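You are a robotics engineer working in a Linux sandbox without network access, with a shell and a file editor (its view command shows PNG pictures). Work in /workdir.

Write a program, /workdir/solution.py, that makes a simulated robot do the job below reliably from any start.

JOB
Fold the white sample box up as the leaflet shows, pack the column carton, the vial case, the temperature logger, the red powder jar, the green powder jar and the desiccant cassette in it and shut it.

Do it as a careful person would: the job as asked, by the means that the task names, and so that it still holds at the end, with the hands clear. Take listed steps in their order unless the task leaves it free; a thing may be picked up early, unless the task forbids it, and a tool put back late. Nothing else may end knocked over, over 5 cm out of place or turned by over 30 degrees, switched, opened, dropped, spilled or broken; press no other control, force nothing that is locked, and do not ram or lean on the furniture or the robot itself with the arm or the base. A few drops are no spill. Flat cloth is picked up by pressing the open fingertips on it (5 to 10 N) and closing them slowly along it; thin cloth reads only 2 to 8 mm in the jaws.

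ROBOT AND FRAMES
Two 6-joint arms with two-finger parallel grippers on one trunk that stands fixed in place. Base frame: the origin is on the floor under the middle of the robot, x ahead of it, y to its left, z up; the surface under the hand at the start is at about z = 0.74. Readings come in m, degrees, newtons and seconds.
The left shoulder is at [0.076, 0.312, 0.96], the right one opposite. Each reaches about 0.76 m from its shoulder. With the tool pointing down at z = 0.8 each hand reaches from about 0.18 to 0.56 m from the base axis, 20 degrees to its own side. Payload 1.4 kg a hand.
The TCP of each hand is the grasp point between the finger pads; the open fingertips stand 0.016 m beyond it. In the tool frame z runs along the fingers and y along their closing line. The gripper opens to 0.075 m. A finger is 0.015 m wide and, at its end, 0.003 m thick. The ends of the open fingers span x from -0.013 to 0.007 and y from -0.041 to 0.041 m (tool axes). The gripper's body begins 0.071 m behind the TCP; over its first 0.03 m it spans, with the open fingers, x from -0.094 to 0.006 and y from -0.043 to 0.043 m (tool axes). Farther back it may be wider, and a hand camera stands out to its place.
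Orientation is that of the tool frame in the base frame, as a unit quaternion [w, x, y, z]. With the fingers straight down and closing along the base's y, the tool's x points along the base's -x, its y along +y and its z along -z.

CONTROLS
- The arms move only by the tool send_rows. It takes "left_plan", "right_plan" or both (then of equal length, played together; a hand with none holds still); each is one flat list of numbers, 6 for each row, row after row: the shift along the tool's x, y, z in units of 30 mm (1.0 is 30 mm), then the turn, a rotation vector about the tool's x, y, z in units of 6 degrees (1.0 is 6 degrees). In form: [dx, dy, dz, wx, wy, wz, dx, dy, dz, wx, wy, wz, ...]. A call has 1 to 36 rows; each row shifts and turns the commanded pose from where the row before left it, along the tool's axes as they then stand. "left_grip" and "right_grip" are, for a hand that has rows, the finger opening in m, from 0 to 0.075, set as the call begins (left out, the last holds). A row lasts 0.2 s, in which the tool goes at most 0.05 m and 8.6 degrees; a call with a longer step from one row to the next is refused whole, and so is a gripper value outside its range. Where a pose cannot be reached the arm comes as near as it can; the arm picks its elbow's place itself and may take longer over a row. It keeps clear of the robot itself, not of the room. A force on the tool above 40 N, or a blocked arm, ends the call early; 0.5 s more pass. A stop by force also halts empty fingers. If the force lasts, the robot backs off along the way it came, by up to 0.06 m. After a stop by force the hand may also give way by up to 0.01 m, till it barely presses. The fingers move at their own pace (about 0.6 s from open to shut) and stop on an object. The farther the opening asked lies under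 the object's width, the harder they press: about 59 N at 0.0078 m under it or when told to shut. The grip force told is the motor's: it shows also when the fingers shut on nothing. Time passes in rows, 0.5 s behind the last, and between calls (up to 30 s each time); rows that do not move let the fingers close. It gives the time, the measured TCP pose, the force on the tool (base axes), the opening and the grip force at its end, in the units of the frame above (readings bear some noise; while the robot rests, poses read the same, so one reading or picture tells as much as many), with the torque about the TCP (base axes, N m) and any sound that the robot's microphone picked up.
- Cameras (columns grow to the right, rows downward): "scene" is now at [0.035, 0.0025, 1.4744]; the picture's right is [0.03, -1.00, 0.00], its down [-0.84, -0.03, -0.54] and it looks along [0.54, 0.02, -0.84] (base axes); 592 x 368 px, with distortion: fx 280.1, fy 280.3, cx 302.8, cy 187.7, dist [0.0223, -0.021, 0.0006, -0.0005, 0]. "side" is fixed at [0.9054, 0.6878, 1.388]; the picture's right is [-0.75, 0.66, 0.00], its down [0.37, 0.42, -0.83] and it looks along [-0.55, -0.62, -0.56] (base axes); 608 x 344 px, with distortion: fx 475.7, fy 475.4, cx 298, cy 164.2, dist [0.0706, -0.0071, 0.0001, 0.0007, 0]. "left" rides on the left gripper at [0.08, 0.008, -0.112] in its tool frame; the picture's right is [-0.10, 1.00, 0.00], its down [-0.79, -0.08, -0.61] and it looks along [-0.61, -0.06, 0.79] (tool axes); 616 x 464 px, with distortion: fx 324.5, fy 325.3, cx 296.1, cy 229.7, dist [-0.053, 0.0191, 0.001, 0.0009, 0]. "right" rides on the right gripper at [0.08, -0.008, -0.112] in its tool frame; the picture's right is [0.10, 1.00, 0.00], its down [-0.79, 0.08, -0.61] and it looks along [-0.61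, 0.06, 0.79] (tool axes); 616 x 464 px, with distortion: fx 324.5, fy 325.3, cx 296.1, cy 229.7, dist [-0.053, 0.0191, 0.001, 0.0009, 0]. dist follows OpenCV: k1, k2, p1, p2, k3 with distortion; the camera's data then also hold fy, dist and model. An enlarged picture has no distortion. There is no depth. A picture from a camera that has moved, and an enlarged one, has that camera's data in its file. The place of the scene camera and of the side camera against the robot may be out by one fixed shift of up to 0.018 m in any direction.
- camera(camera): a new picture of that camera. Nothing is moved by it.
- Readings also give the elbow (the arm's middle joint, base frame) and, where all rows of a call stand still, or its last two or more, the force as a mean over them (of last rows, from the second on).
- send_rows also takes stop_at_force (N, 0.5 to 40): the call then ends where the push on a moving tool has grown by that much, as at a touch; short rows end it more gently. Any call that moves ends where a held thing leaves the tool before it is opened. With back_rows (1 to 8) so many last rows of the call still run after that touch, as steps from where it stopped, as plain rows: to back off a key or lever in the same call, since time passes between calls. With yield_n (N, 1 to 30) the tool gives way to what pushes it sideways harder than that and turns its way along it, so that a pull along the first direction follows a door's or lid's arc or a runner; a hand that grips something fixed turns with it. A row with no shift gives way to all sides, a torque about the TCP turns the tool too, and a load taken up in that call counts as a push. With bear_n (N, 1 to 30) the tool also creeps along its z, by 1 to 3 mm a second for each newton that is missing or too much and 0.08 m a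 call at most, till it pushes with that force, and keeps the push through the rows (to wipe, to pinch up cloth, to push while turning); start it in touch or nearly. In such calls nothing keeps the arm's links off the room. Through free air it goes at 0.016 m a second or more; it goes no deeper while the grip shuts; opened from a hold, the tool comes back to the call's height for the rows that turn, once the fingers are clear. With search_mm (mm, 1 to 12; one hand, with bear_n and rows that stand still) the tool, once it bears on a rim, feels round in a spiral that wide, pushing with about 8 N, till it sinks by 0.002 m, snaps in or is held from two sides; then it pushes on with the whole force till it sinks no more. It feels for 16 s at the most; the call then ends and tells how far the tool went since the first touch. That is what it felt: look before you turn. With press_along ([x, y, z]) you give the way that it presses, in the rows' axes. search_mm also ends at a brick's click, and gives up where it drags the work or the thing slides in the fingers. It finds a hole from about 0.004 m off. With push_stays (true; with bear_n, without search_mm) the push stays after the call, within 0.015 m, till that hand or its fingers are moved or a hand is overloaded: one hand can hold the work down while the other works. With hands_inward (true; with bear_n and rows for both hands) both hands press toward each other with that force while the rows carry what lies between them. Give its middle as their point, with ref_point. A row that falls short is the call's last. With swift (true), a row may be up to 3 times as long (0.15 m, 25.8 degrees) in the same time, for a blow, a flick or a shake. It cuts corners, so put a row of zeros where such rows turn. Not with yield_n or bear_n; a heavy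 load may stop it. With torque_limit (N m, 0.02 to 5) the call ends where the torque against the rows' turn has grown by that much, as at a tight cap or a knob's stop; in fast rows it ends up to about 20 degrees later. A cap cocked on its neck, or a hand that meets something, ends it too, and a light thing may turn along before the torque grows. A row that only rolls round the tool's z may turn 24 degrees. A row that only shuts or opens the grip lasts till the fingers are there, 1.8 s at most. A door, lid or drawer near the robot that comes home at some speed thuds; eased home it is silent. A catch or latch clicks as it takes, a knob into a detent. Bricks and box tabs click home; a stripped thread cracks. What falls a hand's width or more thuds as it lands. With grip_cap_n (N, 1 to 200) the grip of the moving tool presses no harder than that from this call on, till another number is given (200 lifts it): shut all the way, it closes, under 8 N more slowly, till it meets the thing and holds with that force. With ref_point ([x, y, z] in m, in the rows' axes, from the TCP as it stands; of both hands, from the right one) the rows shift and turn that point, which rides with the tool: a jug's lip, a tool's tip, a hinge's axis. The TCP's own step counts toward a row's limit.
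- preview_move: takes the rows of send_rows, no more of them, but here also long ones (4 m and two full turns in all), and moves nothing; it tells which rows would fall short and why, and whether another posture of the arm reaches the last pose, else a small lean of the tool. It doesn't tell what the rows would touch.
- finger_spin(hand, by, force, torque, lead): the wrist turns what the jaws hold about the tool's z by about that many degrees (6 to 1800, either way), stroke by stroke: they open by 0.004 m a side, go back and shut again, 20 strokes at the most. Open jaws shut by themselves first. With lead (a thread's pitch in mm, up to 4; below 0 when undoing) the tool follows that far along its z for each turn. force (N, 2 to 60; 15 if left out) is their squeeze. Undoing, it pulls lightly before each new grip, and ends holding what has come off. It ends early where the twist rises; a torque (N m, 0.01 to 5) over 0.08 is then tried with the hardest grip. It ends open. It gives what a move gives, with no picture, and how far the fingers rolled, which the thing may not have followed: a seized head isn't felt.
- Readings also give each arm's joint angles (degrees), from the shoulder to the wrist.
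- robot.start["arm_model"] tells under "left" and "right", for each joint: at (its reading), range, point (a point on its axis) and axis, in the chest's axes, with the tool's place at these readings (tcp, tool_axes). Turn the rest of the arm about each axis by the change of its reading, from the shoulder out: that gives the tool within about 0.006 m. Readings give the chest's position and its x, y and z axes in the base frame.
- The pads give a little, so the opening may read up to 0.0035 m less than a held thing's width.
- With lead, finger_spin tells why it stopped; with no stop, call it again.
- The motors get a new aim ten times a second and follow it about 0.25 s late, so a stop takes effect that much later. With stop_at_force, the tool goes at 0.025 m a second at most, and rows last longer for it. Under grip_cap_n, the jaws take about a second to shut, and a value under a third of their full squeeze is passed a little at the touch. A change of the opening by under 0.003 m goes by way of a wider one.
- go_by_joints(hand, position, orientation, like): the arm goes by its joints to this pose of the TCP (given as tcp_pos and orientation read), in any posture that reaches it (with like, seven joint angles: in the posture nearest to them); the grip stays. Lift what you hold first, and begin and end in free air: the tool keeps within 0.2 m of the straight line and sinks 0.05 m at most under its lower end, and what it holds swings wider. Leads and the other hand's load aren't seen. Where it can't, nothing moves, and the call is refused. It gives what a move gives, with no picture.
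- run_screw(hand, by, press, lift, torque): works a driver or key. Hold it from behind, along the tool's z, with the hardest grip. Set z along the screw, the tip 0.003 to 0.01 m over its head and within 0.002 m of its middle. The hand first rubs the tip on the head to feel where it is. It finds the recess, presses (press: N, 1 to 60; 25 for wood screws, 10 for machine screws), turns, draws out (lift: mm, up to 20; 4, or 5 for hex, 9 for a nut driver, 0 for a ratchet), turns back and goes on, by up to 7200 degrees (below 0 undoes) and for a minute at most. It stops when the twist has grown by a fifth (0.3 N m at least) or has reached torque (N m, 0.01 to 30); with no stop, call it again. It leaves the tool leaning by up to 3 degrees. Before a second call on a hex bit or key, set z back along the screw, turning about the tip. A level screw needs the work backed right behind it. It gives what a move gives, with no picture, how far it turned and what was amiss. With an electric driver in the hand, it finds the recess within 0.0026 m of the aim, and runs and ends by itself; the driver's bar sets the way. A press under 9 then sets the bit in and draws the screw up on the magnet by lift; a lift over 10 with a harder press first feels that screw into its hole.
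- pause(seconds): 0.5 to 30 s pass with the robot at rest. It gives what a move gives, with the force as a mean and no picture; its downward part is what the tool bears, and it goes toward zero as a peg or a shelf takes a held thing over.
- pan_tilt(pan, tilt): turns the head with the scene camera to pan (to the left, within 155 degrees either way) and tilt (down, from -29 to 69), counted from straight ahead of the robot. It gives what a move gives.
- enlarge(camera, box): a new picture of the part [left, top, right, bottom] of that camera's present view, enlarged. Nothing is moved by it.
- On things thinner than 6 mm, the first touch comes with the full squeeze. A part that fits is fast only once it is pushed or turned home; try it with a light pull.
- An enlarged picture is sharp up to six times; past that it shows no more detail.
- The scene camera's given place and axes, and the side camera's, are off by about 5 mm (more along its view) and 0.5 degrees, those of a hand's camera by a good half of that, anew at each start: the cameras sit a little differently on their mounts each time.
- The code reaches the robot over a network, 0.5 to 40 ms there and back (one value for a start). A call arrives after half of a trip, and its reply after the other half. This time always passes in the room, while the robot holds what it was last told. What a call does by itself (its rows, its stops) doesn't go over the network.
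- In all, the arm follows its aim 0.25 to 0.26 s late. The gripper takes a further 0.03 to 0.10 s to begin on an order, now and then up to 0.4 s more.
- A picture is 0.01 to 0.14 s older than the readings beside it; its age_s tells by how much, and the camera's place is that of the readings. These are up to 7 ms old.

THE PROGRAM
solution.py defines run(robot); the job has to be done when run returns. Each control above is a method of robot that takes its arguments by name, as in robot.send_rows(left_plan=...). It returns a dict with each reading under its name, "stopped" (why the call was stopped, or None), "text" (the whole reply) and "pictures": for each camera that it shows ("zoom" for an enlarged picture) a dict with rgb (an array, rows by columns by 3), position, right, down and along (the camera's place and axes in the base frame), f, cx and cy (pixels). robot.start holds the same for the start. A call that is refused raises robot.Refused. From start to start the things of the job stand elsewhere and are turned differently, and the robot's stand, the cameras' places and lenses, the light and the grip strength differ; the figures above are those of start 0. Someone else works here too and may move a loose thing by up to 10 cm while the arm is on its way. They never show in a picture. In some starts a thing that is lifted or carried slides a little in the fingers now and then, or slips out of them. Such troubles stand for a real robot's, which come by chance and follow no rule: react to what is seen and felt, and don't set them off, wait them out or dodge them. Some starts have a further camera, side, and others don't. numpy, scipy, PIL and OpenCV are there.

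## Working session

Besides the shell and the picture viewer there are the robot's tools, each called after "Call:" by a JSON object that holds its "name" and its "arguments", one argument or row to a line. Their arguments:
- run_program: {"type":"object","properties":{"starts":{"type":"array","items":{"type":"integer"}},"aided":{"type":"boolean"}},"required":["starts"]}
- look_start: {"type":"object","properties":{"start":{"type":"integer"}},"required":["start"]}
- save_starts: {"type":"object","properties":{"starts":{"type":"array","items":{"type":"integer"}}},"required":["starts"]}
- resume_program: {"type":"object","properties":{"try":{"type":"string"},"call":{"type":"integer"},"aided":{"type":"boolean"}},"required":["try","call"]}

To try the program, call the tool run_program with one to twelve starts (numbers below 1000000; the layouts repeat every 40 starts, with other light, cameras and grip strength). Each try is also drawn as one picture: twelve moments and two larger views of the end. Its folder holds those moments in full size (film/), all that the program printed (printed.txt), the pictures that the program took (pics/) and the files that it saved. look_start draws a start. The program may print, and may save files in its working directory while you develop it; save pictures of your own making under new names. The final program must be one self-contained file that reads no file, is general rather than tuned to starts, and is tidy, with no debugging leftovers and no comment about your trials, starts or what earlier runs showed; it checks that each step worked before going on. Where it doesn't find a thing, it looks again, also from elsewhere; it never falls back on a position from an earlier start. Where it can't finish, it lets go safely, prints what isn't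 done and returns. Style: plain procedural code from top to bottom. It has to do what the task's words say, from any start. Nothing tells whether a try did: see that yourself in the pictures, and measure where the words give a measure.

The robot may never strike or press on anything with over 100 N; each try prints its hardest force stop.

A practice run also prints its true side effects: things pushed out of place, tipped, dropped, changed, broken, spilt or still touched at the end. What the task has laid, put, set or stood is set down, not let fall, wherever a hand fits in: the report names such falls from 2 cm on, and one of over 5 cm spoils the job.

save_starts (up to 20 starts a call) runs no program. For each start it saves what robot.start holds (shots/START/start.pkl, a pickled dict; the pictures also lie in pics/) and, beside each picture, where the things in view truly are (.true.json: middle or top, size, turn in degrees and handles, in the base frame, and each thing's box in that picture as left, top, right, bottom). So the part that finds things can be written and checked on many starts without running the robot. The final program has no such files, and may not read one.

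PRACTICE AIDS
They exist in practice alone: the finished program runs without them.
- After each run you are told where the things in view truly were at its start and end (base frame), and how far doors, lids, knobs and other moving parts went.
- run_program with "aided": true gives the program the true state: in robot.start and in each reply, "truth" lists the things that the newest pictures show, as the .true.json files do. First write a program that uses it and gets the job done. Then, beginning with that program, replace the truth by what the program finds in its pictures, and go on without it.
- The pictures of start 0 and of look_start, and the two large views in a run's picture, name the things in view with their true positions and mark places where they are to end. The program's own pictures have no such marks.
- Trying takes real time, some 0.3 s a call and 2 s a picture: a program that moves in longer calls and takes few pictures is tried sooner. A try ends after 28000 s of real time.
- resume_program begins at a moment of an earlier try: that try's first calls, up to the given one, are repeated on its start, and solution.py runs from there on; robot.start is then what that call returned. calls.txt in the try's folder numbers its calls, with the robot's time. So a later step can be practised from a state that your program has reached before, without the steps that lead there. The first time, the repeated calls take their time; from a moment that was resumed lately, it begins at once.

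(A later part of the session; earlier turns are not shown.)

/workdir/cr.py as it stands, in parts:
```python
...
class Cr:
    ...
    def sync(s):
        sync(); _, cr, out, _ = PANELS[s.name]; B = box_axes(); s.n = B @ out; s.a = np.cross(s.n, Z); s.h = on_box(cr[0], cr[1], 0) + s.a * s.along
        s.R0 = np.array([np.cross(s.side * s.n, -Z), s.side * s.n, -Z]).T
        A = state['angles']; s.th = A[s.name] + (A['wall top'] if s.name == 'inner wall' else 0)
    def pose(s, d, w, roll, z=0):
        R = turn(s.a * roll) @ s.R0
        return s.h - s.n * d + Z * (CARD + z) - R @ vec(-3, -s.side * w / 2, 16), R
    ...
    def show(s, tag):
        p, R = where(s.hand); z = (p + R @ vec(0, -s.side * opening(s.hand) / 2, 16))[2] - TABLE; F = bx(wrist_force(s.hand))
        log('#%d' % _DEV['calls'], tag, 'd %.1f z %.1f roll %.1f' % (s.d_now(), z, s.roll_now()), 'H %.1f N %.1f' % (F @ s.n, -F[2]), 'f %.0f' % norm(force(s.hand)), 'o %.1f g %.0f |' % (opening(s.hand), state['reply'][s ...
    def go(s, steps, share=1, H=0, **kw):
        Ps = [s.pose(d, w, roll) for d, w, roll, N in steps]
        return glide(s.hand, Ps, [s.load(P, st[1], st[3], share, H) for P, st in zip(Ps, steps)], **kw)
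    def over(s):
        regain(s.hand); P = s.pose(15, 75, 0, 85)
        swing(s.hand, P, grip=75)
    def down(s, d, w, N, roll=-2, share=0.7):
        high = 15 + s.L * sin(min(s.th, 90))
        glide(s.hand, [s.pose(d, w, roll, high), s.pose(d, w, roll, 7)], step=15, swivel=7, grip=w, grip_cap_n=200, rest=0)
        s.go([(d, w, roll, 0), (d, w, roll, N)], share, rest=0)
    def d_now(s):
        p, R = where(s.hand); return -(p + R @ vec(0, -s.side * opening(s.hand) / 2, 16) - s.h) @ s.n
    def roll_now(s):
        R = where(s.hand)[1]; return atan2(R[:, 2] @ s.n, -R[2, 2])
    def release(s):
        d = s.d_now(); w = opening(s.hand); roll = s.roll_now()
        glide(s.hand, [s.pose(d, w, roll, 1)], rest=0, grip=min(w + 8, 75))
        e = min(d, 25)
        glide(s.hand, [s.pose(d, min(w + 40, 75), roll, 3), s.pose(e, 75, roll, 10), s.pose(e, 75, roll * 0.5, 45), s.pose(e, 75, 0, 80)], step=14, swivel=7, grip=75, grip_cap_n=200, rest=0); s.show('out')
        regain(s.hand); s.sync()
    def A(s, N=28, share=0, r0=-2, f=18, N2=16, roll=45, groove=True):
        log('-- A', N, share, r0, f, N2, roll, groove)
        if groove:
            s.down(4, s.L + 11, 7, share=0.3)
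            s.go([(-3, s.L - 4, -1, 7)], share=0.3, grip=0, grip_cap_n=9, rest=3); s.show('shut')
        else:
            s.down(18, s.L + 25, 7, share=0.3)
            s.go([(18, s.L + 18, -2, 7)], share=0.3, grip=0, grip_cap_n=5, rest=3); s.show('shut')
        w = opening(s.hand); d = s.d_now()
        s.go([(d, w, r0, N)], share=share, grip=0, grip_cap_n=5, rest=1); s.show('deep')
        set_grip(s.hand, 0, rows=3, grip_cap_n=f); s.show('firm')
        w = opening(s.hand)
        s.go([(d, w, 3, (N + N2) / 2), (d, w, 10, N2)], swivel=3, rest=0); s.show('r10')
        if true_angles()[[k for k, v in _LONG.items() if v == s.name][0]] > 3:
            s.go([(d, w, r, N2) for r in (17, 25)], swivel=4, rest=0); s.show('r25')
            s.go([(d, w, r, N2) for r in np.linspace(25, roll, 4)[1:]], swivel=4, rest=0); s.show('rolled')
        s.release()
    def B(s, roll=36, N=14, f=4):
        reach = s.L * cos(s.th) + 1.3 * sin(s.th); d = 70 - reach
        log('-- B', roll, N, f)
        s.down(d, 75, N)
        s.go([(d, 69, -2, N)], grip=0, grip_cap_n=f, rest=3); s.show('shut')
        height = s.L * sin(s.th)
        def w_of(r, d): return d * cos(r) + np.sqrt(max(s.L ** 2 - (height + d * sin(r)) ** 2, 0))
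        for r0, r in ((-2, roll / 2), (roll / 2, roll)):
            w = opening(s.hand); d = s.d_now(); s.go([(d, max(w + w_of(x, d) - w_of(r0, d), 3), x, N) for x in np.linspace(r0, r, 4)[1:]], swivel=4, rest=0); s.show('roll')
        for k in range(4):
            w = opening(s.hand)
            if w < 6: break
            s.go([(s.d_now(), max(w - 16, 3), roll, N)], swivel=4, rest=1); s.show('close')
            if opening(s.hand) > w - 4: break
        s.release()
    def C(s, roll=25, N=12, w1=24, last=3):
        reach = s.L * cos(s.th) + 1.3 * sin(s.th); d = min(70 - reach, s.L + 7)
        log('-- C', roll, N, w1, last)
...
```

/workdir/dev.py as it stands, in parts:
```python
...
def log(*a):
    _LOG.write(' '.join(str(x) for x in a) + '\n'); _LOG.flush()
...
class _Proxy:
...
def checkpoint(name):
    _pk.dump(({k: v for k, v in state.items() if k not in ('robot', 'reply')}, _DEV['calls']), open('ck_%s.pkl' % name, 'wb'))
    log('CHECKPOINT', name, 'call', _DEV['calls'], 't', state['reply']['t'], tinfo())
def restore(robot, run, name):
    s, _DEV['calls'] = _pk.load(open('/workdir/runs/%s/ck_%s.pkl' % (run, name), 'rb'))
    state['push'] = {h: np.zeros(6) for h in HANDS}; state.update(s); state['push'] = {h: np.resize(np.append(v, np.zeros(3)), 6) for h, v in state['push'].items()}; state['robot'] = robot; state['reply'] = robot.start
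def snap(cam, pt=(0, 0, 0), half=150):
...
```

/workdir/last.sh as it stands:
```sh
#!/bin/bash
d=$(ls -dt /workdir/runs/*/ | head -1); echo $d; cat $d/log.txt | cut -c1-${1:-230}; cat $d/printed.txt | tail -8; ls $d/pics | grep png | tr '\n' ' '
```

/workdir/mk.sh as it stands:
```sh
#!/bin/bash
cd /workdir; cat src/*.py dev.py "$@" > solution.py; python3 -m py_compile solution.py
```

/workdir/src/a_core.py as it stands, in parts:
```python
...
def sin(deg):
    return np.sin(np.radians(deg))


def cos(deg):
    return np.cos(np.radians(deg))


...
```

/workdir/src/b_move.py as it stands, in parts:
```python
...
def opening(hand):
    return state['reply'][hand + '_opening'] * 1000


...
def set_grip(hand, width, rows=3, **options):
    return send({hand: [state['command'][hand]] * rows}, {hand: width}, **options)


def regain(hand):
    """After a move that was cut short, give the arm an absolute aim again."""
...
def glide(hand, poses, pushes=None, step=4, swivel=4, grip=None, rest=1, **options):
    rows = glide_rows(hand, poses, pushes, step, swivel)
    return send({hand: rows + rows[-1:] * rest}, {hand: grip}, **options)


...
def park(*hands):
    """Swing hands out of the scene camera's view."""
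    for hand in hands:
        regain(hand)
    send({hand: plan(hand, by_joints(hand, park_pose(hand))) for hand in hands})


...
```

```bash
cd /workdir
python3 - <<'E'
s=open('/workdir/cr.py').read()
a=s.index("    def release(");
s=s[:a]+'''    def release(s):
        d = s.d_now(); w = opening(s.hand); roll = s.roll_now()
        if w < 60: s.go([(d, 75, roll, 10)], step=9, grip=75, grip_cap_n=200, rest=0)
        e = min(d, 25)
        glide(s.hand, [s.pose(d, 75, roll, 3), s.pose(d, 75, roll * 0.6, 25), s.pose(e, 75, 0, 80)], step=14, swivel=7, grip=75, grip_cap_n=200, rest=0); s.show('out')
        regain(s.hand); s.sync()
    def w_of(s, d, r, height): return d * cos(r) + np.sqrt(max(s.L ** 2 - (height + d * sin(r)) ** 2, 0))
    def A(s, N=24, H=-7, f=18, roll=40):
        log('-- A', N, H, f, roll)
        d = 68 - s.L * cos(s.th); height = s.L * sin(s.th)
        s.down(d, 75, 6, share=0)
        s.go([(d, 68, -2, 6)], share=0, grip=0, grip_cap_n=5, rest=3)
        w = opening(s.hand); d = s.d_now()
        s.go([(d, w, -2.5, N)], share=0.5, H=H, rest=0)
        set_grip(s.hand, 0, rows=2, grip_cap_n=f); s.show('firm')
        for r0, r1 in ((-2, 20), (20, roll)):
            w = opening(s.hand); d = s.d_now()
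            s.go([(d, max(w + s.w_of(d, r, height) - s.w_of(d, r0, height), 3), r, N) for r in np.linspace(r0, r1, 4)[1:]], H=H, rest=0); s.show('roll')
        s.release()
    def close(s, roll, N, H, w_end, f):
        for k in range(5):
            w = opening(s.hand)
            if w < w_end + 4: break
            t = max(w - 18, w_end)
            s.go([(s.d_now(), t, roll, N)], H=H, rest=1, grip=t, grip_cap_n=f); s.show('close')
            if opening(s.hand) > w - 3: break
    def B(s, N=22, H=-6, f=14, roll=30):
        log('-- B', N, H, f, roll)
        d = 69 - s.L * cos(s.th) - 1.3 * sin(s.th); height = s.L * sin(s.th)
        s.down(d, 75, 6, share=0)
        s.go([(d, 75, -2, N)], share=0.8, H=H, rest=0)
        s.go([(d, 67, -2, N)], share=0.8, H=H, grip=0, grip_cap_n=f, rest=2); s.show('firm')
        for r0, r1 in ((-2, roll / 2), (roll / 2, roll)):
            w = opening(s.hand); d = s.d_now()
            s.go([(d, max(w + s.w_of(d, r, height) - s.w_of(d, r0, height), 3), r, N) for r in np.linspace(r0, r1, 3)[1:]], H=H, rest=0); s.show('roll')
        s.close(roll, N, H, 8, f)
        s.release()
    def C(s, N=20, H=-4, f=20, roll=28, w1=16):
        d = min(69 - s.L * cos(s.th) - 1.3 * sin(s.th), s.L + 3)
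        log('-- C', N, H, f, roll, w1)
        s.down(d, 75, 6, share=0)
        s.go([(d, 75, -2, 14), (d, 75, roll, 14)], rest=0); s.show('roll')
        s.close(roll, N, H, w1, f)
        s.release()
'''
open('/workdir/cr.py','w').write(s)
E
cat > e13.py <<'E'
def run(robot):
    robot = _Proxy(robot); restore(robot, '008_start17', 'cal')
    for name in ('near wall', 'far wall', 'near wing', 'far wing', 'lid flap', 'inner wall'):
        k = Cr(name); k.over()
        for i in range(5):
            if k.th < 13: k.A()
            elif name == 'inner wall': break
            elif k.th < 55: k.B()
            elif name == 'lid flap': break
            elif k.th < 83: k.C()
        checkpoint(name.replace(' ', '_'))
    park('right')
    snap('scene', (0, -70, 20), 220)
E
./mk.sh cr.py e13.py
```

```text
(no output)
```

Call:
{"name": "resume_program", "arguments": {
  "try": "008_start17",
  "call": 34,
  "aided": true
}}

```text
start 17: the program ran to its end; ended at 445 s after 207 calls; force stops 1, the hardest at 40 N; side effects: none; picture: runs/027_start17/film.png
truly, at the start (base frame, m): white sample box middle [0.433, -0.177, 0.741], turned 175.0 degrees; column carton middle [0.537, 0.143, 0.754], turned -93.0 degrees; white sample box inside top [0.433, -0.178, 0.743], turned 175.0 degrees; vial case middle [0.471, 0.191, 0.754], turned -102.0 degrees; temperature logger middle [0.462, 0.098, 0.752], turned -16.0 degrees; red powder jar middle [0.4, 0.206, 0.754], turned -96.0 degrees; green powder jar middle [0.39, 0.107, 0.754], turned -96.0 degrees; desiccant cassette middle [0.338, 0.162, 0.753], turned -101.0 degrees; steel sample tray middle [0.437, 0.152, 0.746], turned -96.0 degrees; white sample box right front ear middle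 [0.317, -0.054, 0.741], turned to -0.0 degrees (shut 90.0, open 0.0); white sample box right side middle [0.307, -0.166, 0.741], turned to 0.0 degrees (shut 90.0, open 0.0); white sample box inner wall middle [0.446, -0.012, 0.741], turned to -0.0 degrees (shut 90.0, open 0.0); white sample box wall top middle [0.444, -0.039, 0.741], turned to -0.0 degrees (shut 90.0, open 0.0); white sample box front wall middle [0.442, -0.066, 0.741], turned to -0.0 degrees (shut 90.0, open 0.0); white sample box right back ear middle [0.299, -0.276, 0.741], turned to 0.0 degrees (shut 90.0, open 0.0); white sample box back wall middle [0.424, -0.287, 0.741], turned to -0.0 degrees (shut 90.0, open 0.0)
truly, at the end (base frame, m): white sample box middle [0.366, -0.209, 0.742], turned 173.0 degrees; column carton middle [0.537, 0.143, 0.754], turned -93.0 degrees; white sample box inside top [0.366, -0.211, 0.743], turned 173.0 degrees; vial case middle [0.471, 0.191, 0.754], turned -102.0 degrees; temperature logger middle [0.462, 0.098, 0.752], turned -16.0 degrees; red powder jar middle [0.4, 0.206, 0.754], turned -96.0 degrees; green powder jar middle [0.39, 0.107, 0.754], turned -96.0 degrees; desiccant cassette middle [0.338, 0.162, 0.753], turned -101.0 degrees; white sample box right lid wing middle [0.242, -0.415, 0.76], turned to 85.0 degrees (shut 90.0, open 0.0); white sample box lid flap middle [0.331, -0.506, 0.761], turned to 85.5 degrees (shut 90.0, open 0.0); white sample box lid middle [0.341, -0.424, 0.741], turned to 0.0 degrees (shut 90.0, open 0.0); white sample box right back ear middle [0.249, -0.306, 0.765], turned to 1.0 degrees (shut 90.0, open 0.0); white sample box left lid wing middle [0.438, -0.438, 0.76], turned to 85.3 degrees (shut 90.0, open 0.0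); white sample box back wall middle [0.353, -0.319, 0.742], turned to 0.1 degrees (shut 90.0, open 0.0); folded teal scrub top middle [0.468, 0.636, 0.769], turned -89.0 degrees; white sample box right side middle [0.261, -0.196, 0.765], turned to 79.4 degrees (shut 90.0, open 0.0)
truly, parts that move: white sample box right front ear turns from 90 (shut) to 0 (open) degrees: -0 at the start, -14.1 to 0.7 on the way, 0.6 at the end; white sample box right side turns from 90 (shut) to 0 (open) degrees: 0 at the start, 0 to 141.2 on the way, 79.4 at the end; white sample box inner wall turns from 90 (shut) to 0 (open) degrees: -0 at the start, -0.1 to 55.7 on the way, 26.5 at the end; white sample box wall top turns from 90 (shut) to 0 (open) degrees: -0 at the start, -0.1 to 14.4 on the way, 0.3 at the end; white sample box front wall turns from 90 (shut) to 0 (open) degrees: -0 at the start, -0.7 to 0.6 on the way, -0.6 at the end; white sample box right back ear turns from 90 (shut) to 0 (open) degrees: 0 at the start, -14.1 to 1.2 on the way, 1 at the end; white sample box back wall turns from 90 (shut) to 0 (open) degrees: -0 at the start, -0.1 to 0.8 on the way, 0.1 at the end; white sample box right lid wing turns from 90 (shut) to 0 (open) degrees: 0 at the start, -0.4 to 155.7 on the way, 85 at the end
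```

```bash
cd /workdir && ./last.sh 150
```

```text
/workdir/runs/027_start17/
== near wall side 1 along 0 margin 5
-- A 24 -7 18 40
#40 firm d 11.2 z 1.9 roll -1.9 H -6.5 N 26.7 f 25 o 61.5 g 13 |  box [ 432. -176.   -5.]
#41 roll d 9.4 z 4.6 roll 20.1 H -5.5 N 26.5 f 27 o 58.8 g 15 | nS=28 box [ 432. -176.   -5.]
  #42 STOP stopped in row 6 (right hand): the force on the tool passed its limit at 40 N (the readings are from after the stop); the commanded pose is
#42 roll d -4.7 z 13.8 roll 42.0 H 0.0 N -0.0 f 2 o 42.8 g 0 | nS=20 box [ 437. -177.   -5.]
#44 out d 7.5 z 69.9 roll -4.5 H 7.2 N -20.3 f 1 o 74.8 g 0 | nS=20 box [ 437. -177.   -5.]
-- B 22 -6 14 30
#49 firm d 20.0 z 1.3 roll -1.4 H -5.6 N 29.4 f 25 o 66.1 g 13 | nS=20 box [ 436. -177.   -5.]
#50 roll d 19.2 z 3.5 roll 14.7 H -4.4 N 24.9 f 24 o 61.9 g 10 | nS=45 box [ 436. -177.   -5.]
#51 roll d 13.5 z 6.5 roll 30.9 H -4.9 N 24.3 f 23 o 46.9 g 7 | nS=67 box [ 442. -178.   -5.]
#52 close d 7.7 z 7.5 roll 32.8 H -6.3 N 26.1 f 25 o 37.5 g 13 | nS=67 box [ 448. -179.   -6.]
#53 close d 7.5 z 7.4 roll 32.2 H -6.1 N 27.4 f 26 o 37.4 g 12 | nS=66 box [ 448. -179.   -6.]
#55 out d 5.8 z 82.1 roll 0.2 H 0.0 N -1.8 f 1 o 75.0 g 0 | nS=35 box [ 445. -180.   -6.]
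-- B 22 -6 14 30
#59 firm d 25.0 z 1.4 roll -2.0 H -5.1 N 28.2 f 23 o 57.3 g 4 | nS=47 box [ 445. -180.   -6.]
#60 roll d 23.8 z 3.5 roll 13.3 H -4.1 N 24.1 f 23 o 26.2 g 6 | nS=103 box [ 445. -180.   -6.]
#61 roll d 16.3 z 9.5 roll 32.0 H -6.1 N 26.1 f 26 o 10.9 g 11 | nS=138 nFE=-4 nBE=-4 box [ 445. -180.   -6.]
#63 out d 15.2 z 81.6 roll 0.1 H 0.0 N -1.5 f 2 o 74.8 g 0 | nS=71 nFE=-1 nBE=-1 box [ 445. -180.   -5.]
-- C 20 -4 20 28 16
#66 roll d 49.2 z 3.9 roll 28.4 H 1.1 N 14.4 f 15 o 74.2 g 0 | nS=78 nFE=-1 nBE=-1 box [ 445. -180.   -5.]
#67 close d 45.3 z 5.5 roll 29.3 H -3.5 N 22.5 f 25 o 57.8 g 0 | nS=99 nFE=-1 nBE=-1 box [ 444. -180.   -5.]
#68 close d 44.5 z 5.3 roll 28.2 H -3.7 N 22.4 f 23 o 39.3 g 0 | nS=124 nFE=-1 nBE=-1 box [ 444. -180.   -5.]
#69 close d 34.9 z 7.1 roll 30.8 H -4.7 N 22.9 f 19 o 23.8 g 6 | nS=141 nFE=-9 nBE=-9 box [ 445. -180.   -5.]
#70 close d 23.2 z 7.2 roll 30.9 H -5.1 N 22.2 f 19 o 17.7 g 5 | nS=136 nFE=-2 nBE=-2 box [ 445. -180.   -5.]
#72 out d 22.7 z 81.6 roll 0.0 H 0.3 N -2.1 f 2 o 74.7 g 0 | nS=77 nFE=-1 nBE=-1 box [ 444. -180.   -5.]
-- C 20 -4 20 28 16
#75 roll d 49.6 z 3.7 roll 28.0 H 1.1 N 13.9 f 16 o 74.1 g 0 | nS=78 nFE=-1 nBE=-1 box [ 444. -180.   -5.]
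#76 close d 45.2 z 5.4 roll 29.1 H -3.2 N 22.2 f 21 o 55.8 g 0 | nS=101 nFE=-1 nBE=-1 box [ 444. -180.   -5.]
#77 close d 44.4 z 5.4 roll 28.7 H -3.6 N 23.5 f 22 o 37.4 g 0 | nS=128 nFE=-1 nBE=-1 box [ 444. -180.   -5.]
#78 close d 30.4 z 7.2 roll 31.9 H -5.1 N 23.1 f 21 o 20.6 g 7 | nS=141 nFE=-13 nBE=-13 box [ 444. -180.   -5.]
#79 close d 24.7 z 7.0 roll 30.4 H -4.2 N 24.3 f 21 o 17.5 g 6 | nS=141 nFE=-14 nBE=-14 box [ 444. -180.   -5.]
#81 out d 23.8 z 81.1 roll 0.2 H 0.4 N -3.3 f 1 o 74.7 g 0 | nS=81 nFE=1 nBE=1 box [ 444. -180.   -5.]
CHECKPOINT near_wall call 81 t 147.3 nS=81 nFE=1 nBE=1 box [ 444. -180.   -5.]
== far wall side 1 along 20 margin 17
-- A 24 -7 18 40
#87 firm d 15.0 z -5.8 roll -3.2 H -4.8 N 23.2 f 25 o 62.8 g 15 | nS~81 nFE~1 nBE~1 box [ 445. -181.   -5.]
  #88 STOP stopped in row 8 (right hand): the arm was blocked (hand on something outside); the commanded pose is now the measured one
#88 roll d 7.0 z 4.6 roll 20.4 H 0.0 N -0.0 f 1 o 41.5 g 0 | nS~81 fS=8 nFE~1 nBE~1 box [ 446. -180.   -6.]
  #89 STOP stopped in row 18 (right hand): the arm was blocked (hand on something outside); the commanded pose is now the measured one
#89 roll d 3.1 z 2.0 roll 38.2 H 0.0 N -0.0 f 4 o 0.0 g 34 | nS=80 fS=7 nFE~1 nBE~1 box [ 441. -181.   -6.]
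#91 out d 13.5 z 65.5 roll -4.5 H 3.3 N -0.7 f 3 o 74.8 g 0 | nS~80 fS=7 nFE~1 nBE~1 box [ 431. -182.   -4.]
-- A 24 -7 18 40
#97 firm d 17.7 z -4.1 roll -2.8 H -4.9 N 23.0 f 26 o 65.1 g 15 | nS~80 fS=7 nFE~1 nBE~1 box [ 431. -182.   -4.]
  #98 STOP stopped in row 7 (right hand): the arm was blocked (hand on something outside); the commanded pose is now the measured one
#98 roll d 7.2 z 4.3 roll 21.4 H 0.0 N -0.0 f 2 o 51.4 g 0 | nS~80 fS=14 nFE~1 nBE~1 box [ 428. -182.   -4.]
  #99 STOP stopped in row 18 (right hand): the arm was blocked (hand on something outside); the commanded pose is now the measured one
#99 roll d 3.4 z 3.6 roll 37.1 H 0.0 N -0.0 f 8 o 0.0 g 40 | nS=80 fS=8 nFE~1 nBE~1 box [ 419. -183.   -4.]
#101 out d 22.9 z 60.7 roll -6.9 H 3.8 N -2.3 f 3 o 74.7 g 0 | nS~80 fS=11 nFE~1 nBE~1 box [ 416. -184.   -4.]
-- A 24 -7 18 40
#107 firm d 17.2 z -3.5 roll -2.8 H -4.8 N 23.9 f 26 o 64.0 g 15 | nS~80 fS=11 nFE~1 nBE~1 box [ 417. -184.   -4.]
  #108 STOP stopped in row 7 (right hand): the arm was blocked (hand on something outside); the commanded pose is now the measured one
#108 roll d 5.8 z 3.8 roll 21.4 H 0.0 N -0.0 f 3 o 50.3 g 0 | nS~80 fS=17 nFE~1 nBE~1 box [ 411. -184.   -4.]
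  #109 STOP stopped in row 18 (right hand): the arm was blocked (hand on something outside); the commanded pose is now the measured one
#109 roll d 3.1 z 2.4 roll 37.2 H 0.0 N -0.0 f 6 o 0.0 g 40 | nS=80 fS=11 nFE~1 nBE~1 box [ 405. -185.   -4.]
#111 out d 20.4 z 63.3 roll -6.8 H 3.8 N -1.3 f 3 o 74.7 g 0 | nS~80 fS=12 nFE~1 nBE~1 box [ 403. -186.   -4.]
-- A 24 -7 18 40
#117 firm d 13.0 z -3.4 roll -3.2 H -4.8 N 22.6 f 26 o 53.9 g 15 | nS~80 fS=13 nFE~1 nBE~1 box [ 399. -186.   -3.]
  #118 STOP stopped in row 7 (right hand): the arm was blocked (hand on something outside); the commanded pose is now the measured one
#118 roll d 4.6 z 4.7 roll 21.0 H 0.0 N -0.0 f 1 o 42.9 g 0 | nS~80 fS=16 nFE~1 nBE~1 box [ 395. -184.   -4.]
  #119 STOP stopped in row 18 (right hand): the arm was blocked (hand on something outside); the commanded pose is now the measured one
#119 roll d 1.4 z 3.3 roll 37.8 H 0.0 N -0.0 f 7 o 0.0 g 11 | nS~80 fS=6 nFE~1 nBE~1 box [ 386. -186.   -3.] tilt 2
#121 out d 15.9 z 62.5 roll -6.3 H 3.4 N -2.5 f 1 o 75.0 g 0 | nS~80 fS=11 nFE~1 nBE~1 box [ 384. -187.   -3.]
-- A 24 -7 18 40
#127 firm d 16.5 z -4.3 roll -3.1 H -5.0 N 24.2 f 26 o 61.3 g 15 | nS~80 fS=11 nFE~1 nBE~1 box [ 384. -187.   -3.]
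  #128 STOP stopped in row 7 (right hand): the arm was blocked (hand on something outside); the commanded pose is now the measured one
#128 roll d 7.6 z 3.5 roll 21.4 H 0.0 N -0.0 f 9 o 49.6 g 0 | nS~80 fS=16 nFE~1 nBE~1 box [ 379. -185.   -3.]
  #129 STOP stopped in row 17 (right hand): the arm was blocked (hand on something outside); the commanded pose is now the measured one
#129 roll d 1.5 z 2.6 roll 37.9 H 0.0 N -0.0 f 7 o 0.0 g 40 | nS=80 fS=10 nFE~1 nBE~1 box [ 375. -186.   -3.]
#131 out d 15.5 z 65.5 roll -6.0 H 3.0 N -2.1 f 3 o 74.5 g 0 | nS~80 fS=11 nFE~1 nBE~1 fW=1 box [ 373. -187.   -2.]
CHECKPOINT far_wall call 132 t 250.6 nS~80 fS=11 nFE~1 nBE~1 fW=1 box [ 373. -187.   -2.]
== near wing side -1 along 0 margin 18
-- A 24 -7 18 40
#138 firm d 23.1 z 3.2 roll -2.5 H -7.6 N 25.7 f 23 o 66.1 g 14 | nS=80 fS~11 nFE~1 nBE=1 fW=1 box [ 373. -187.   -2.]
#139 roll d 19.4 z 5.9 roll 20.5 H -5.8 N 28.9 f 27 o 60.4 g 11 | nS=80 fS~11 nFE~1 nBE=1 nW=38 fW=1 box [ 373. -187.   -2.]
#140 roll d 12.8 z 11.2 roll 41.6 H -5.8 N 28.1 f 27 o 49.0 g 8 | nS=80 fS~11 nFE~1 nBE=1 nW=65 fW=1 box [ 373. -187.   -2.]
#142 out d 11.3 z 81.4 roll 0.3 H -0.1 N -1.1 f 1 o 75.0 g 0 | nS=80 fS~11 nFE~1 nBE=1 nW=30 fW=1 box [ 372. -187.   -3.]
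-- B 22 -6 14 30
#146 firm d 30.2 z 2.6 roll -2.7 H -5.9 N 28.0 f 25 o 51.4 g 2 | nS=80 fS~11 nFE~1 nBE=1 nW=54 fW=1 box [ 372. -187.   -3.]
#147 roll d 28.5 z 4.7 roll 13.6 H -5.3 N 26.3 f 26 o 28.3 g 12 | nS=80 fS~11 nFE~1 nBE=1 nW=108 fW=1 box [ 372. -187.   -3.]
#148 roll d 26.9 z 8.0 roll 30.2 H -6.3 N 26.0 f 26 o 14.1 g 5 | nS=80 fS~11 nFE~1 nBE=1 nW=155 box [ 372. -187.   -3.]
#149 close d 26.6 z 8.4 roll 30.9 H -6.5 N 27.4 f 27 o 13.3 g 12 | nS=80 fS~11 nFE~1 nBE=1 nW=156 box [ 372. -187.   -3.]
#151 out d 24.8 z 82.2 roll -0.0 H 0.0 N -0.9 f 1 o 75.0 g 0 | nS=80 fS~11 nFE~1 nBE=1 nW=83 box [ 372. -187.   -3.]
-- C 20 -4 20 28 16
#154 roll d 38.1 z 4.8 roll 28.8 H 1.2 N 15.9 f 16 o 74.2 g 0 | nS=80 fS~11 nFE~1 nBE=1 nW=83 box [ 372. -187.   -3.]
#155 close d 33.9 z 6.7 roll 29.2 H -3.0 N 25.2 f 21 o 54.9 g 0 | nS=80 fS~11 nFE~1 nBE=1 nW=86 box [ 371. -187.   -3.]
#156 close d 33.3 z 6.7 roll 28.4 H -3.5 N 25.1 f 23 o 35.7 g 0 | nS=80 fS~11 nFE~1 nBE=1 nW=114 box [ 371. -187.   -3.]
#157 close d 31.9 z 7.3 roll 28.3 H -4.1 N 25.3 f 22 o 17.8 g 0 | nS=80 fS~11 nFE~1 nBE=1 nW=156 box [ 371. -187.   -3.]
#159 out d 23.2 z 82.5 roll 0.1 H -0.2 N -0.6 f 1 o 75.0 g 0 | nS=80 fS~11 nFE~1 nBE=1 nW=85 box [ 371. -187.   -3.]
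CHECKPOINT near_wing call 159 t 297.3 nS=80 fS~11 nFE~1 nBE=1 nW=85 box [ 371. -187.   -3.]
== far wing side 1 along 0 margin 33
-- A 24 -7 18 40
#165 firm d 26.2 z -1.5 roll -3.2 H -3.9 N 25.5 f 26 o 60.9 g 15 | nS~80 fS=12 nFE~1 nBE=1 nW=85 box [ 372. -187.   -3.]
  #166 STOP stopped in row 7 (right hand): the arm was blocked (hand on something outside); the commanded pose is now the measured one
#166 roll d 12.8 z 5.0 roll 22.1 H 0.0 N -0.0 f 4 o 49.5 g 0 | nS~80 fS=12 nFE~1 nBE=1 nW=85 fW=12 box [ 371. -187.   -3.]
  #167 STOP stopped in row 11 (right hand): the arm was blocked (hand on something outside); the commanded pose is now the measured one
#167 roll d 11.3 z 3.6 roll 37.3 H 0.0 N -0.0 f 8 o 0.0 g 40 | nS~80 fS=12 nFE~1 nBE=1 nW=85 fW=12 box [ 370. -186.   -3.]
#169 out d 22.3 z 66.3 roll -5.2 H 2.4 N -0.8 f 2 o 75.0 g 0 | nS~80 fS=12 nFE~1 nBE=1 nW=85 fW=12 box [ 369. -188.   -4.]
-- A 24 -7 18 40
#175 firm d 21.1 z -2.6 roll -3.7 H -4.3 N 25.4 f 26 o 52.0 g 14 | nS~80 fS=12 nFE~1 nBE=1 nW=85 fW=13 box [ 368. -188.   -4.]
  #176 STOP stopped in row 7 (right hand): the arm was blocked (hand on something outside); the commanded pose is now the measured one
#176 roll d 7.4 z 6.4 roll 21.9 H 0.0 N -0.0 f 1 o 40.9 g 0 | nS~80 fS=12 nFE~1 nBE=1 nW=85 fW=17 box [ 366. -187.   -5.]
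  #177 STOP stopped in row 11 (right hand): the arm was blocked (hand on something outside); the commanded pose is now the measured one
#177 roll d 7.2 z 4.2 roll 38.3 H 0.0 N -0.0 f 5 o 0.0 g 35 | nS~80 fS=12 nFE~1 nBE=1 nW=85 fW=17 box [ 366. -187.   -5.]
#179 out d 18.5 z 65.3 roll -5.5 H 2.4 N -1.4 f 3 o 75.0 g 0 | nS~80 fS=12 nFE~1 nBE=1 nW=85 fW=15 box [ 363. -187.   -7.]
-- B 22 -6 14 30
#184 firm d 35.0 z 0.4 roll -2.5 H -2.1 N 22.2 f 24 o 68.8 g 13 | nS~80 fS=12 nFE~1 nBE=1 nW=85 fW=16 box [ 363. -187.   -7.]
#185 roll d 34.8 z -0.5 roll 15.1 H -4.2 N 17.8 f 25 o 63.1 g 10 | nS~80 fS=12 nFE~1 nBE=1 nW=85 fW=49 box [ 363. -187.   -7.]
  #186 STOP stopped in row 5 (right hand): the arm was blocked (hand on something outside); the commanded pose is now the measured one
#186 roll d 20.2 z 8.1 roll 32.6 H 0.0 N -0.0 f 1 o 42.0 g 0 | nS~80 fS=12 nFE~1 nBE=1 nW=85 fW=42 box [ 360. -186.   -8.]
  #187 STOP stopped in row 8 (right hand): the arm was blocked (hand on something outside); the commanded pose is now the measured one
#187 close d 19.4 z 4.3 roll 31.3 H 0.0 N -0.0 f 3 o 23.7 g 0 | nS~80 fS=12 nFE~1 nBE=1 nW=85 fW=42 box [ 359. -186.   -8.]
  #188 STOP stopped in row 9 (right hand): the arm was blocked (hand on something outside); the commanded pose is now the measured one
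#188 close d 13.2 z 4.4 roll 31.8 H 0.0 N -0.0 f 6 o 7.5 g 0 | nS~80 fS=12 nFE~1 nBE=1 nW=85 fW=35 box [ 359. -186.   -8.]
#190 out d 26.0 z 65.6 roll -5.5 H 1.9 N -4.0 f 3 o 74.5 g 0 | nS~80 fS=12 nFE~1 nBE=1 nW=85 fW=34 box [ 359. -187.   -9.]
-- B 22 -6 14 30
#195 firm d 37.8 z 0.1 roll -3.3 H -2.0 N 23.7 f 23 o 55.6 g 9 | nS~80 fS=12 nFE~1 nBE=1 nW=85 fW=58 box [ 361. -187.   -8.]
#196 roll d 37.3 z -0.4 roll 14.2 H -3.8 N 20.0 f 23 o 33.6 g 8 | nS~80 fS=12 nFE~1 nBE=1 nW=85 fW=115 box [ 361. -187.   -8.]
  #197 STOP stopped in row 6 (right hand): the arm was blocked; the commanded pose is now the measured one
#197 roll d 22.1 z 11.4 roll 34.6 H 0.0 N -0.0 f 5 o 5.8 g 9 | nS~80 fS=12 nFE~1 nBE=1 nW=85 fW=157 box [ 367. -191.   -7.]
#199 out d 39.2 z 63.5 roll -7.0 H 2.7 N -3.0 f 3 o 75.0 g 0 | nS~80 fS=12 nFE~1 nBE=1 nW=85 fW=85 box [ 367. -192.   -7.]
CHECKPOINT far_wing call 200 t 370.9 nS~80 fS=12 nFE~1 nBE=1 nW=85 fW=85 box [ 367. -192.   -7.]
== lid flap side -1 along 0 margin 45
-- A 24 -7 18 40
#206 firm d 19.7 z 2.0 roll -2.1 H -5.2 N 27.0 f 28 o 62.1 g 14 | nS=79 fS~12 nFE~1 nBE=1 nW=85 fW=85 box [ 367. -193.   -7.]
#207 roll d 18.9 z 2.0 roll 19.9 H -5.8 N 19.9 f 27 o 57.6 g 11 | nS=79 fS~12 nFE~1 nBE=1 nW=85 fW=85 LF=35 box [ 367. -193.   -7.]
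#208 roll d 7.6 z 4.2 roll 43.2 H -6.9 N 25.2 f 24 o 42.8 g 8 | nS=79 fS~12 nFE~1 nBE=1 nW=85 fW=85 LF=57 box [ 367. -192.   -7.]
#210 out d 7.6 z 81.4 roll 0.3 H -0.2 N -0.7 f 1 o 74.8 g 0 | nS=79 fS~12 nFE~1 nBE=1 nW=85 fW=85 LF=27 box [ 367. -190.   -7.]
-- B 22 -6 14 30
#214 firm d 30.3 z 2.0 roll -1.7 H -4.0 N 22.3 f 26 o 67.0 g 13 | nS=79 fS~12 nFE~1 nBE=1 nW=85 fW=85 LF=27 box [ 367. -191.   -7.]
#215 roll d 29.8 z 2.7 roll 13.8 H -2.9 N 20.6 f 22 o 46.4 g 0 | nS=79 fS~12 nFE~1 nBE=1 nW=85 fW=85 LF=81 box [ 367. -190.   -7.]
#216 roll d 29.2 z 2.7 roll 29.3 H -2.7 N 24.5 f 27 o 20.6 g 0 | nS=79 fS~12 nFE~1 nBE=1 nW=85 fW=85 LF=143 box [ 367. -190.   -7.]
#217 close d 29.5 z 3.2 roll 30.2 H -5.6 N 23.8 f 27 o 12.7 g 10 | nS=79 fS~12 nFE~1 nBE=1 nW=85 fW=85 LF=159 box [ 367. -190.   -7.]
#218 close d 29.6 z 3.4 roll 30.4 H -6.1 N 23.9 f 24 o 12.7 g 9 | nS=79 fS~12 nFE~1 nBE=1 nW=85 fW=85 LF=160 box [ 367. -190.   -7.]
#220 out d 25.8 z 81.3 roll 0.1 H 0.1 N -0.0 f 3 o 75.0 g 0 | nS=79 fS~12 nFE~1 nBE=1 nW=85 fW=85 LF=86 box [ 367. -190.   -7.]
CHECKPOINT lid_flap call 220 t 405.8 nS=79 fS~12 nFE~1 nBE=1 nW=85 fW=85 LF=86 box [ 367. -190.   -7.]
== inner wall side 1 along 0 margin 43
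-- A 24 -7 18 40
#226 firm d 18.0 z -0.1 roll -2.5 H -4.0 N 25.5 f 26 o 61.6 g 14 | nS=79 fS=12 nBE~1 nW~85 fW~85 LF~86 box [ 368. -188.   -7.]
#227 roll d 16.7 z -0.1 roll 20.5 H -5.6 N 19.4 f 26 o 58.2 g 11 | nS=79 fS=12 nBE~1 T=14 I=15 nW~85 fW~85 LF~86 box [ 368. -189.   -7.]
#228 roll d 11.2 z 0.7 roll 40.4 H -7.9 N 20.7 f 24 o 43.7 g 0 | nS=79 fS=12 nBE~1 T=4 I=26 nW~85 fW~85 LF~86 box [ 367. -194.   -7.]
#230 out d 12.6 z 82.3 roll 0.1 H 0.2 N 1.3 f 3 o 74.5 g 0 | nS=79 fS=12 nBE~1 T=2 I=11 nW~85 fW~85 LF~86 box [ 367. -197.   -7.]
-- A 24 -7 18 40
#235 firm d 21.4 z -0.4 roll -2.4 H -3.9 N 25.8 f 27 o 62.8 g 15 | nS=79 fS=12 nBE~1 T=1 I=12 nW~85 fW~85 LF~86 box [ 367. -196.   -7.]
#236 roll d 20.6 z 0.0 roll 20.0 H -5.3 N 19.3 f 23 o 57.8 g 9 | nS=79 fS=12 nBE~1 T=11 I=33 nW~85 fW~85 LF~86 box [ 367. -196.   -7.]
#237 roll d 12.5 z 1.4 roll 41.5 H -7.7 N 22.2 f 25 o 41.3 g 9 | nS=79 fS=12 nBE~1 T=3 I=56 nW~85 fW~85 LF~86 box [ 366. -206.   -7.]
#239 out d 13.9 z 83.0 roll 0.3 H 0.3 N 1.9 f 3 o 75.0 g 0 | nS=79 fS=12 nBE~1 I=26 nW~85 fW~85 LF~86 box [ 366. -209.   -7.]
CHECKPOINT inner_wall call 239 t 440.7 nS=79 fS=12 nBE~1 I=26 nW~85 fW~85 LF~86 box [ 366. -209.   -7.]
283_zoom.png 
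```

```bash
cd /workdir && ls && wc -l src/*.py dev.py cr.py e13.py e16.py && cat mk.sh last.sh
```

```text
__pycache__
a10.py
a2.py
a3.py
a4.py
a5.py
a6.py
a7.py
a8.py
a9.py
cr.py
dev.py
e1.py
e10.py
e11.py
e12.py
e13.py
e14.py
e15.py
e16.py
e2.py
e3.py
e4.py
e5.py
e6.py
e7.py
e8.py
e9.py
exp_base.py
flatfit.py
kin.py
last.sh
mk.sh
mont.py
mot.py
off.py
pics
runs
shots
solution.py
src
start0
tools.py
v
  112 src/a_core.py
  215 src/b_move.py
   87 src/c_cam.py
  194 src/d_blank.py
   51 src/e_box.py
   81 dev.py
   80 cr.py
   13 e13.py
   21 e16.py
  854 total
#!/bin/bash
cd /workdir; cat src/*.py dev.py "$@" > solution.py; python3 -m py_compile solution.py
#!/bin/bash
d=$(ls -dt /workdir/runs/*/ | head -1); echo $d; cat $d/log.txt | cut -c1-${1:-230}; cat $d/printed.txt | tail -8; ls $d/pics | grep png | tr '\n' ' '
```

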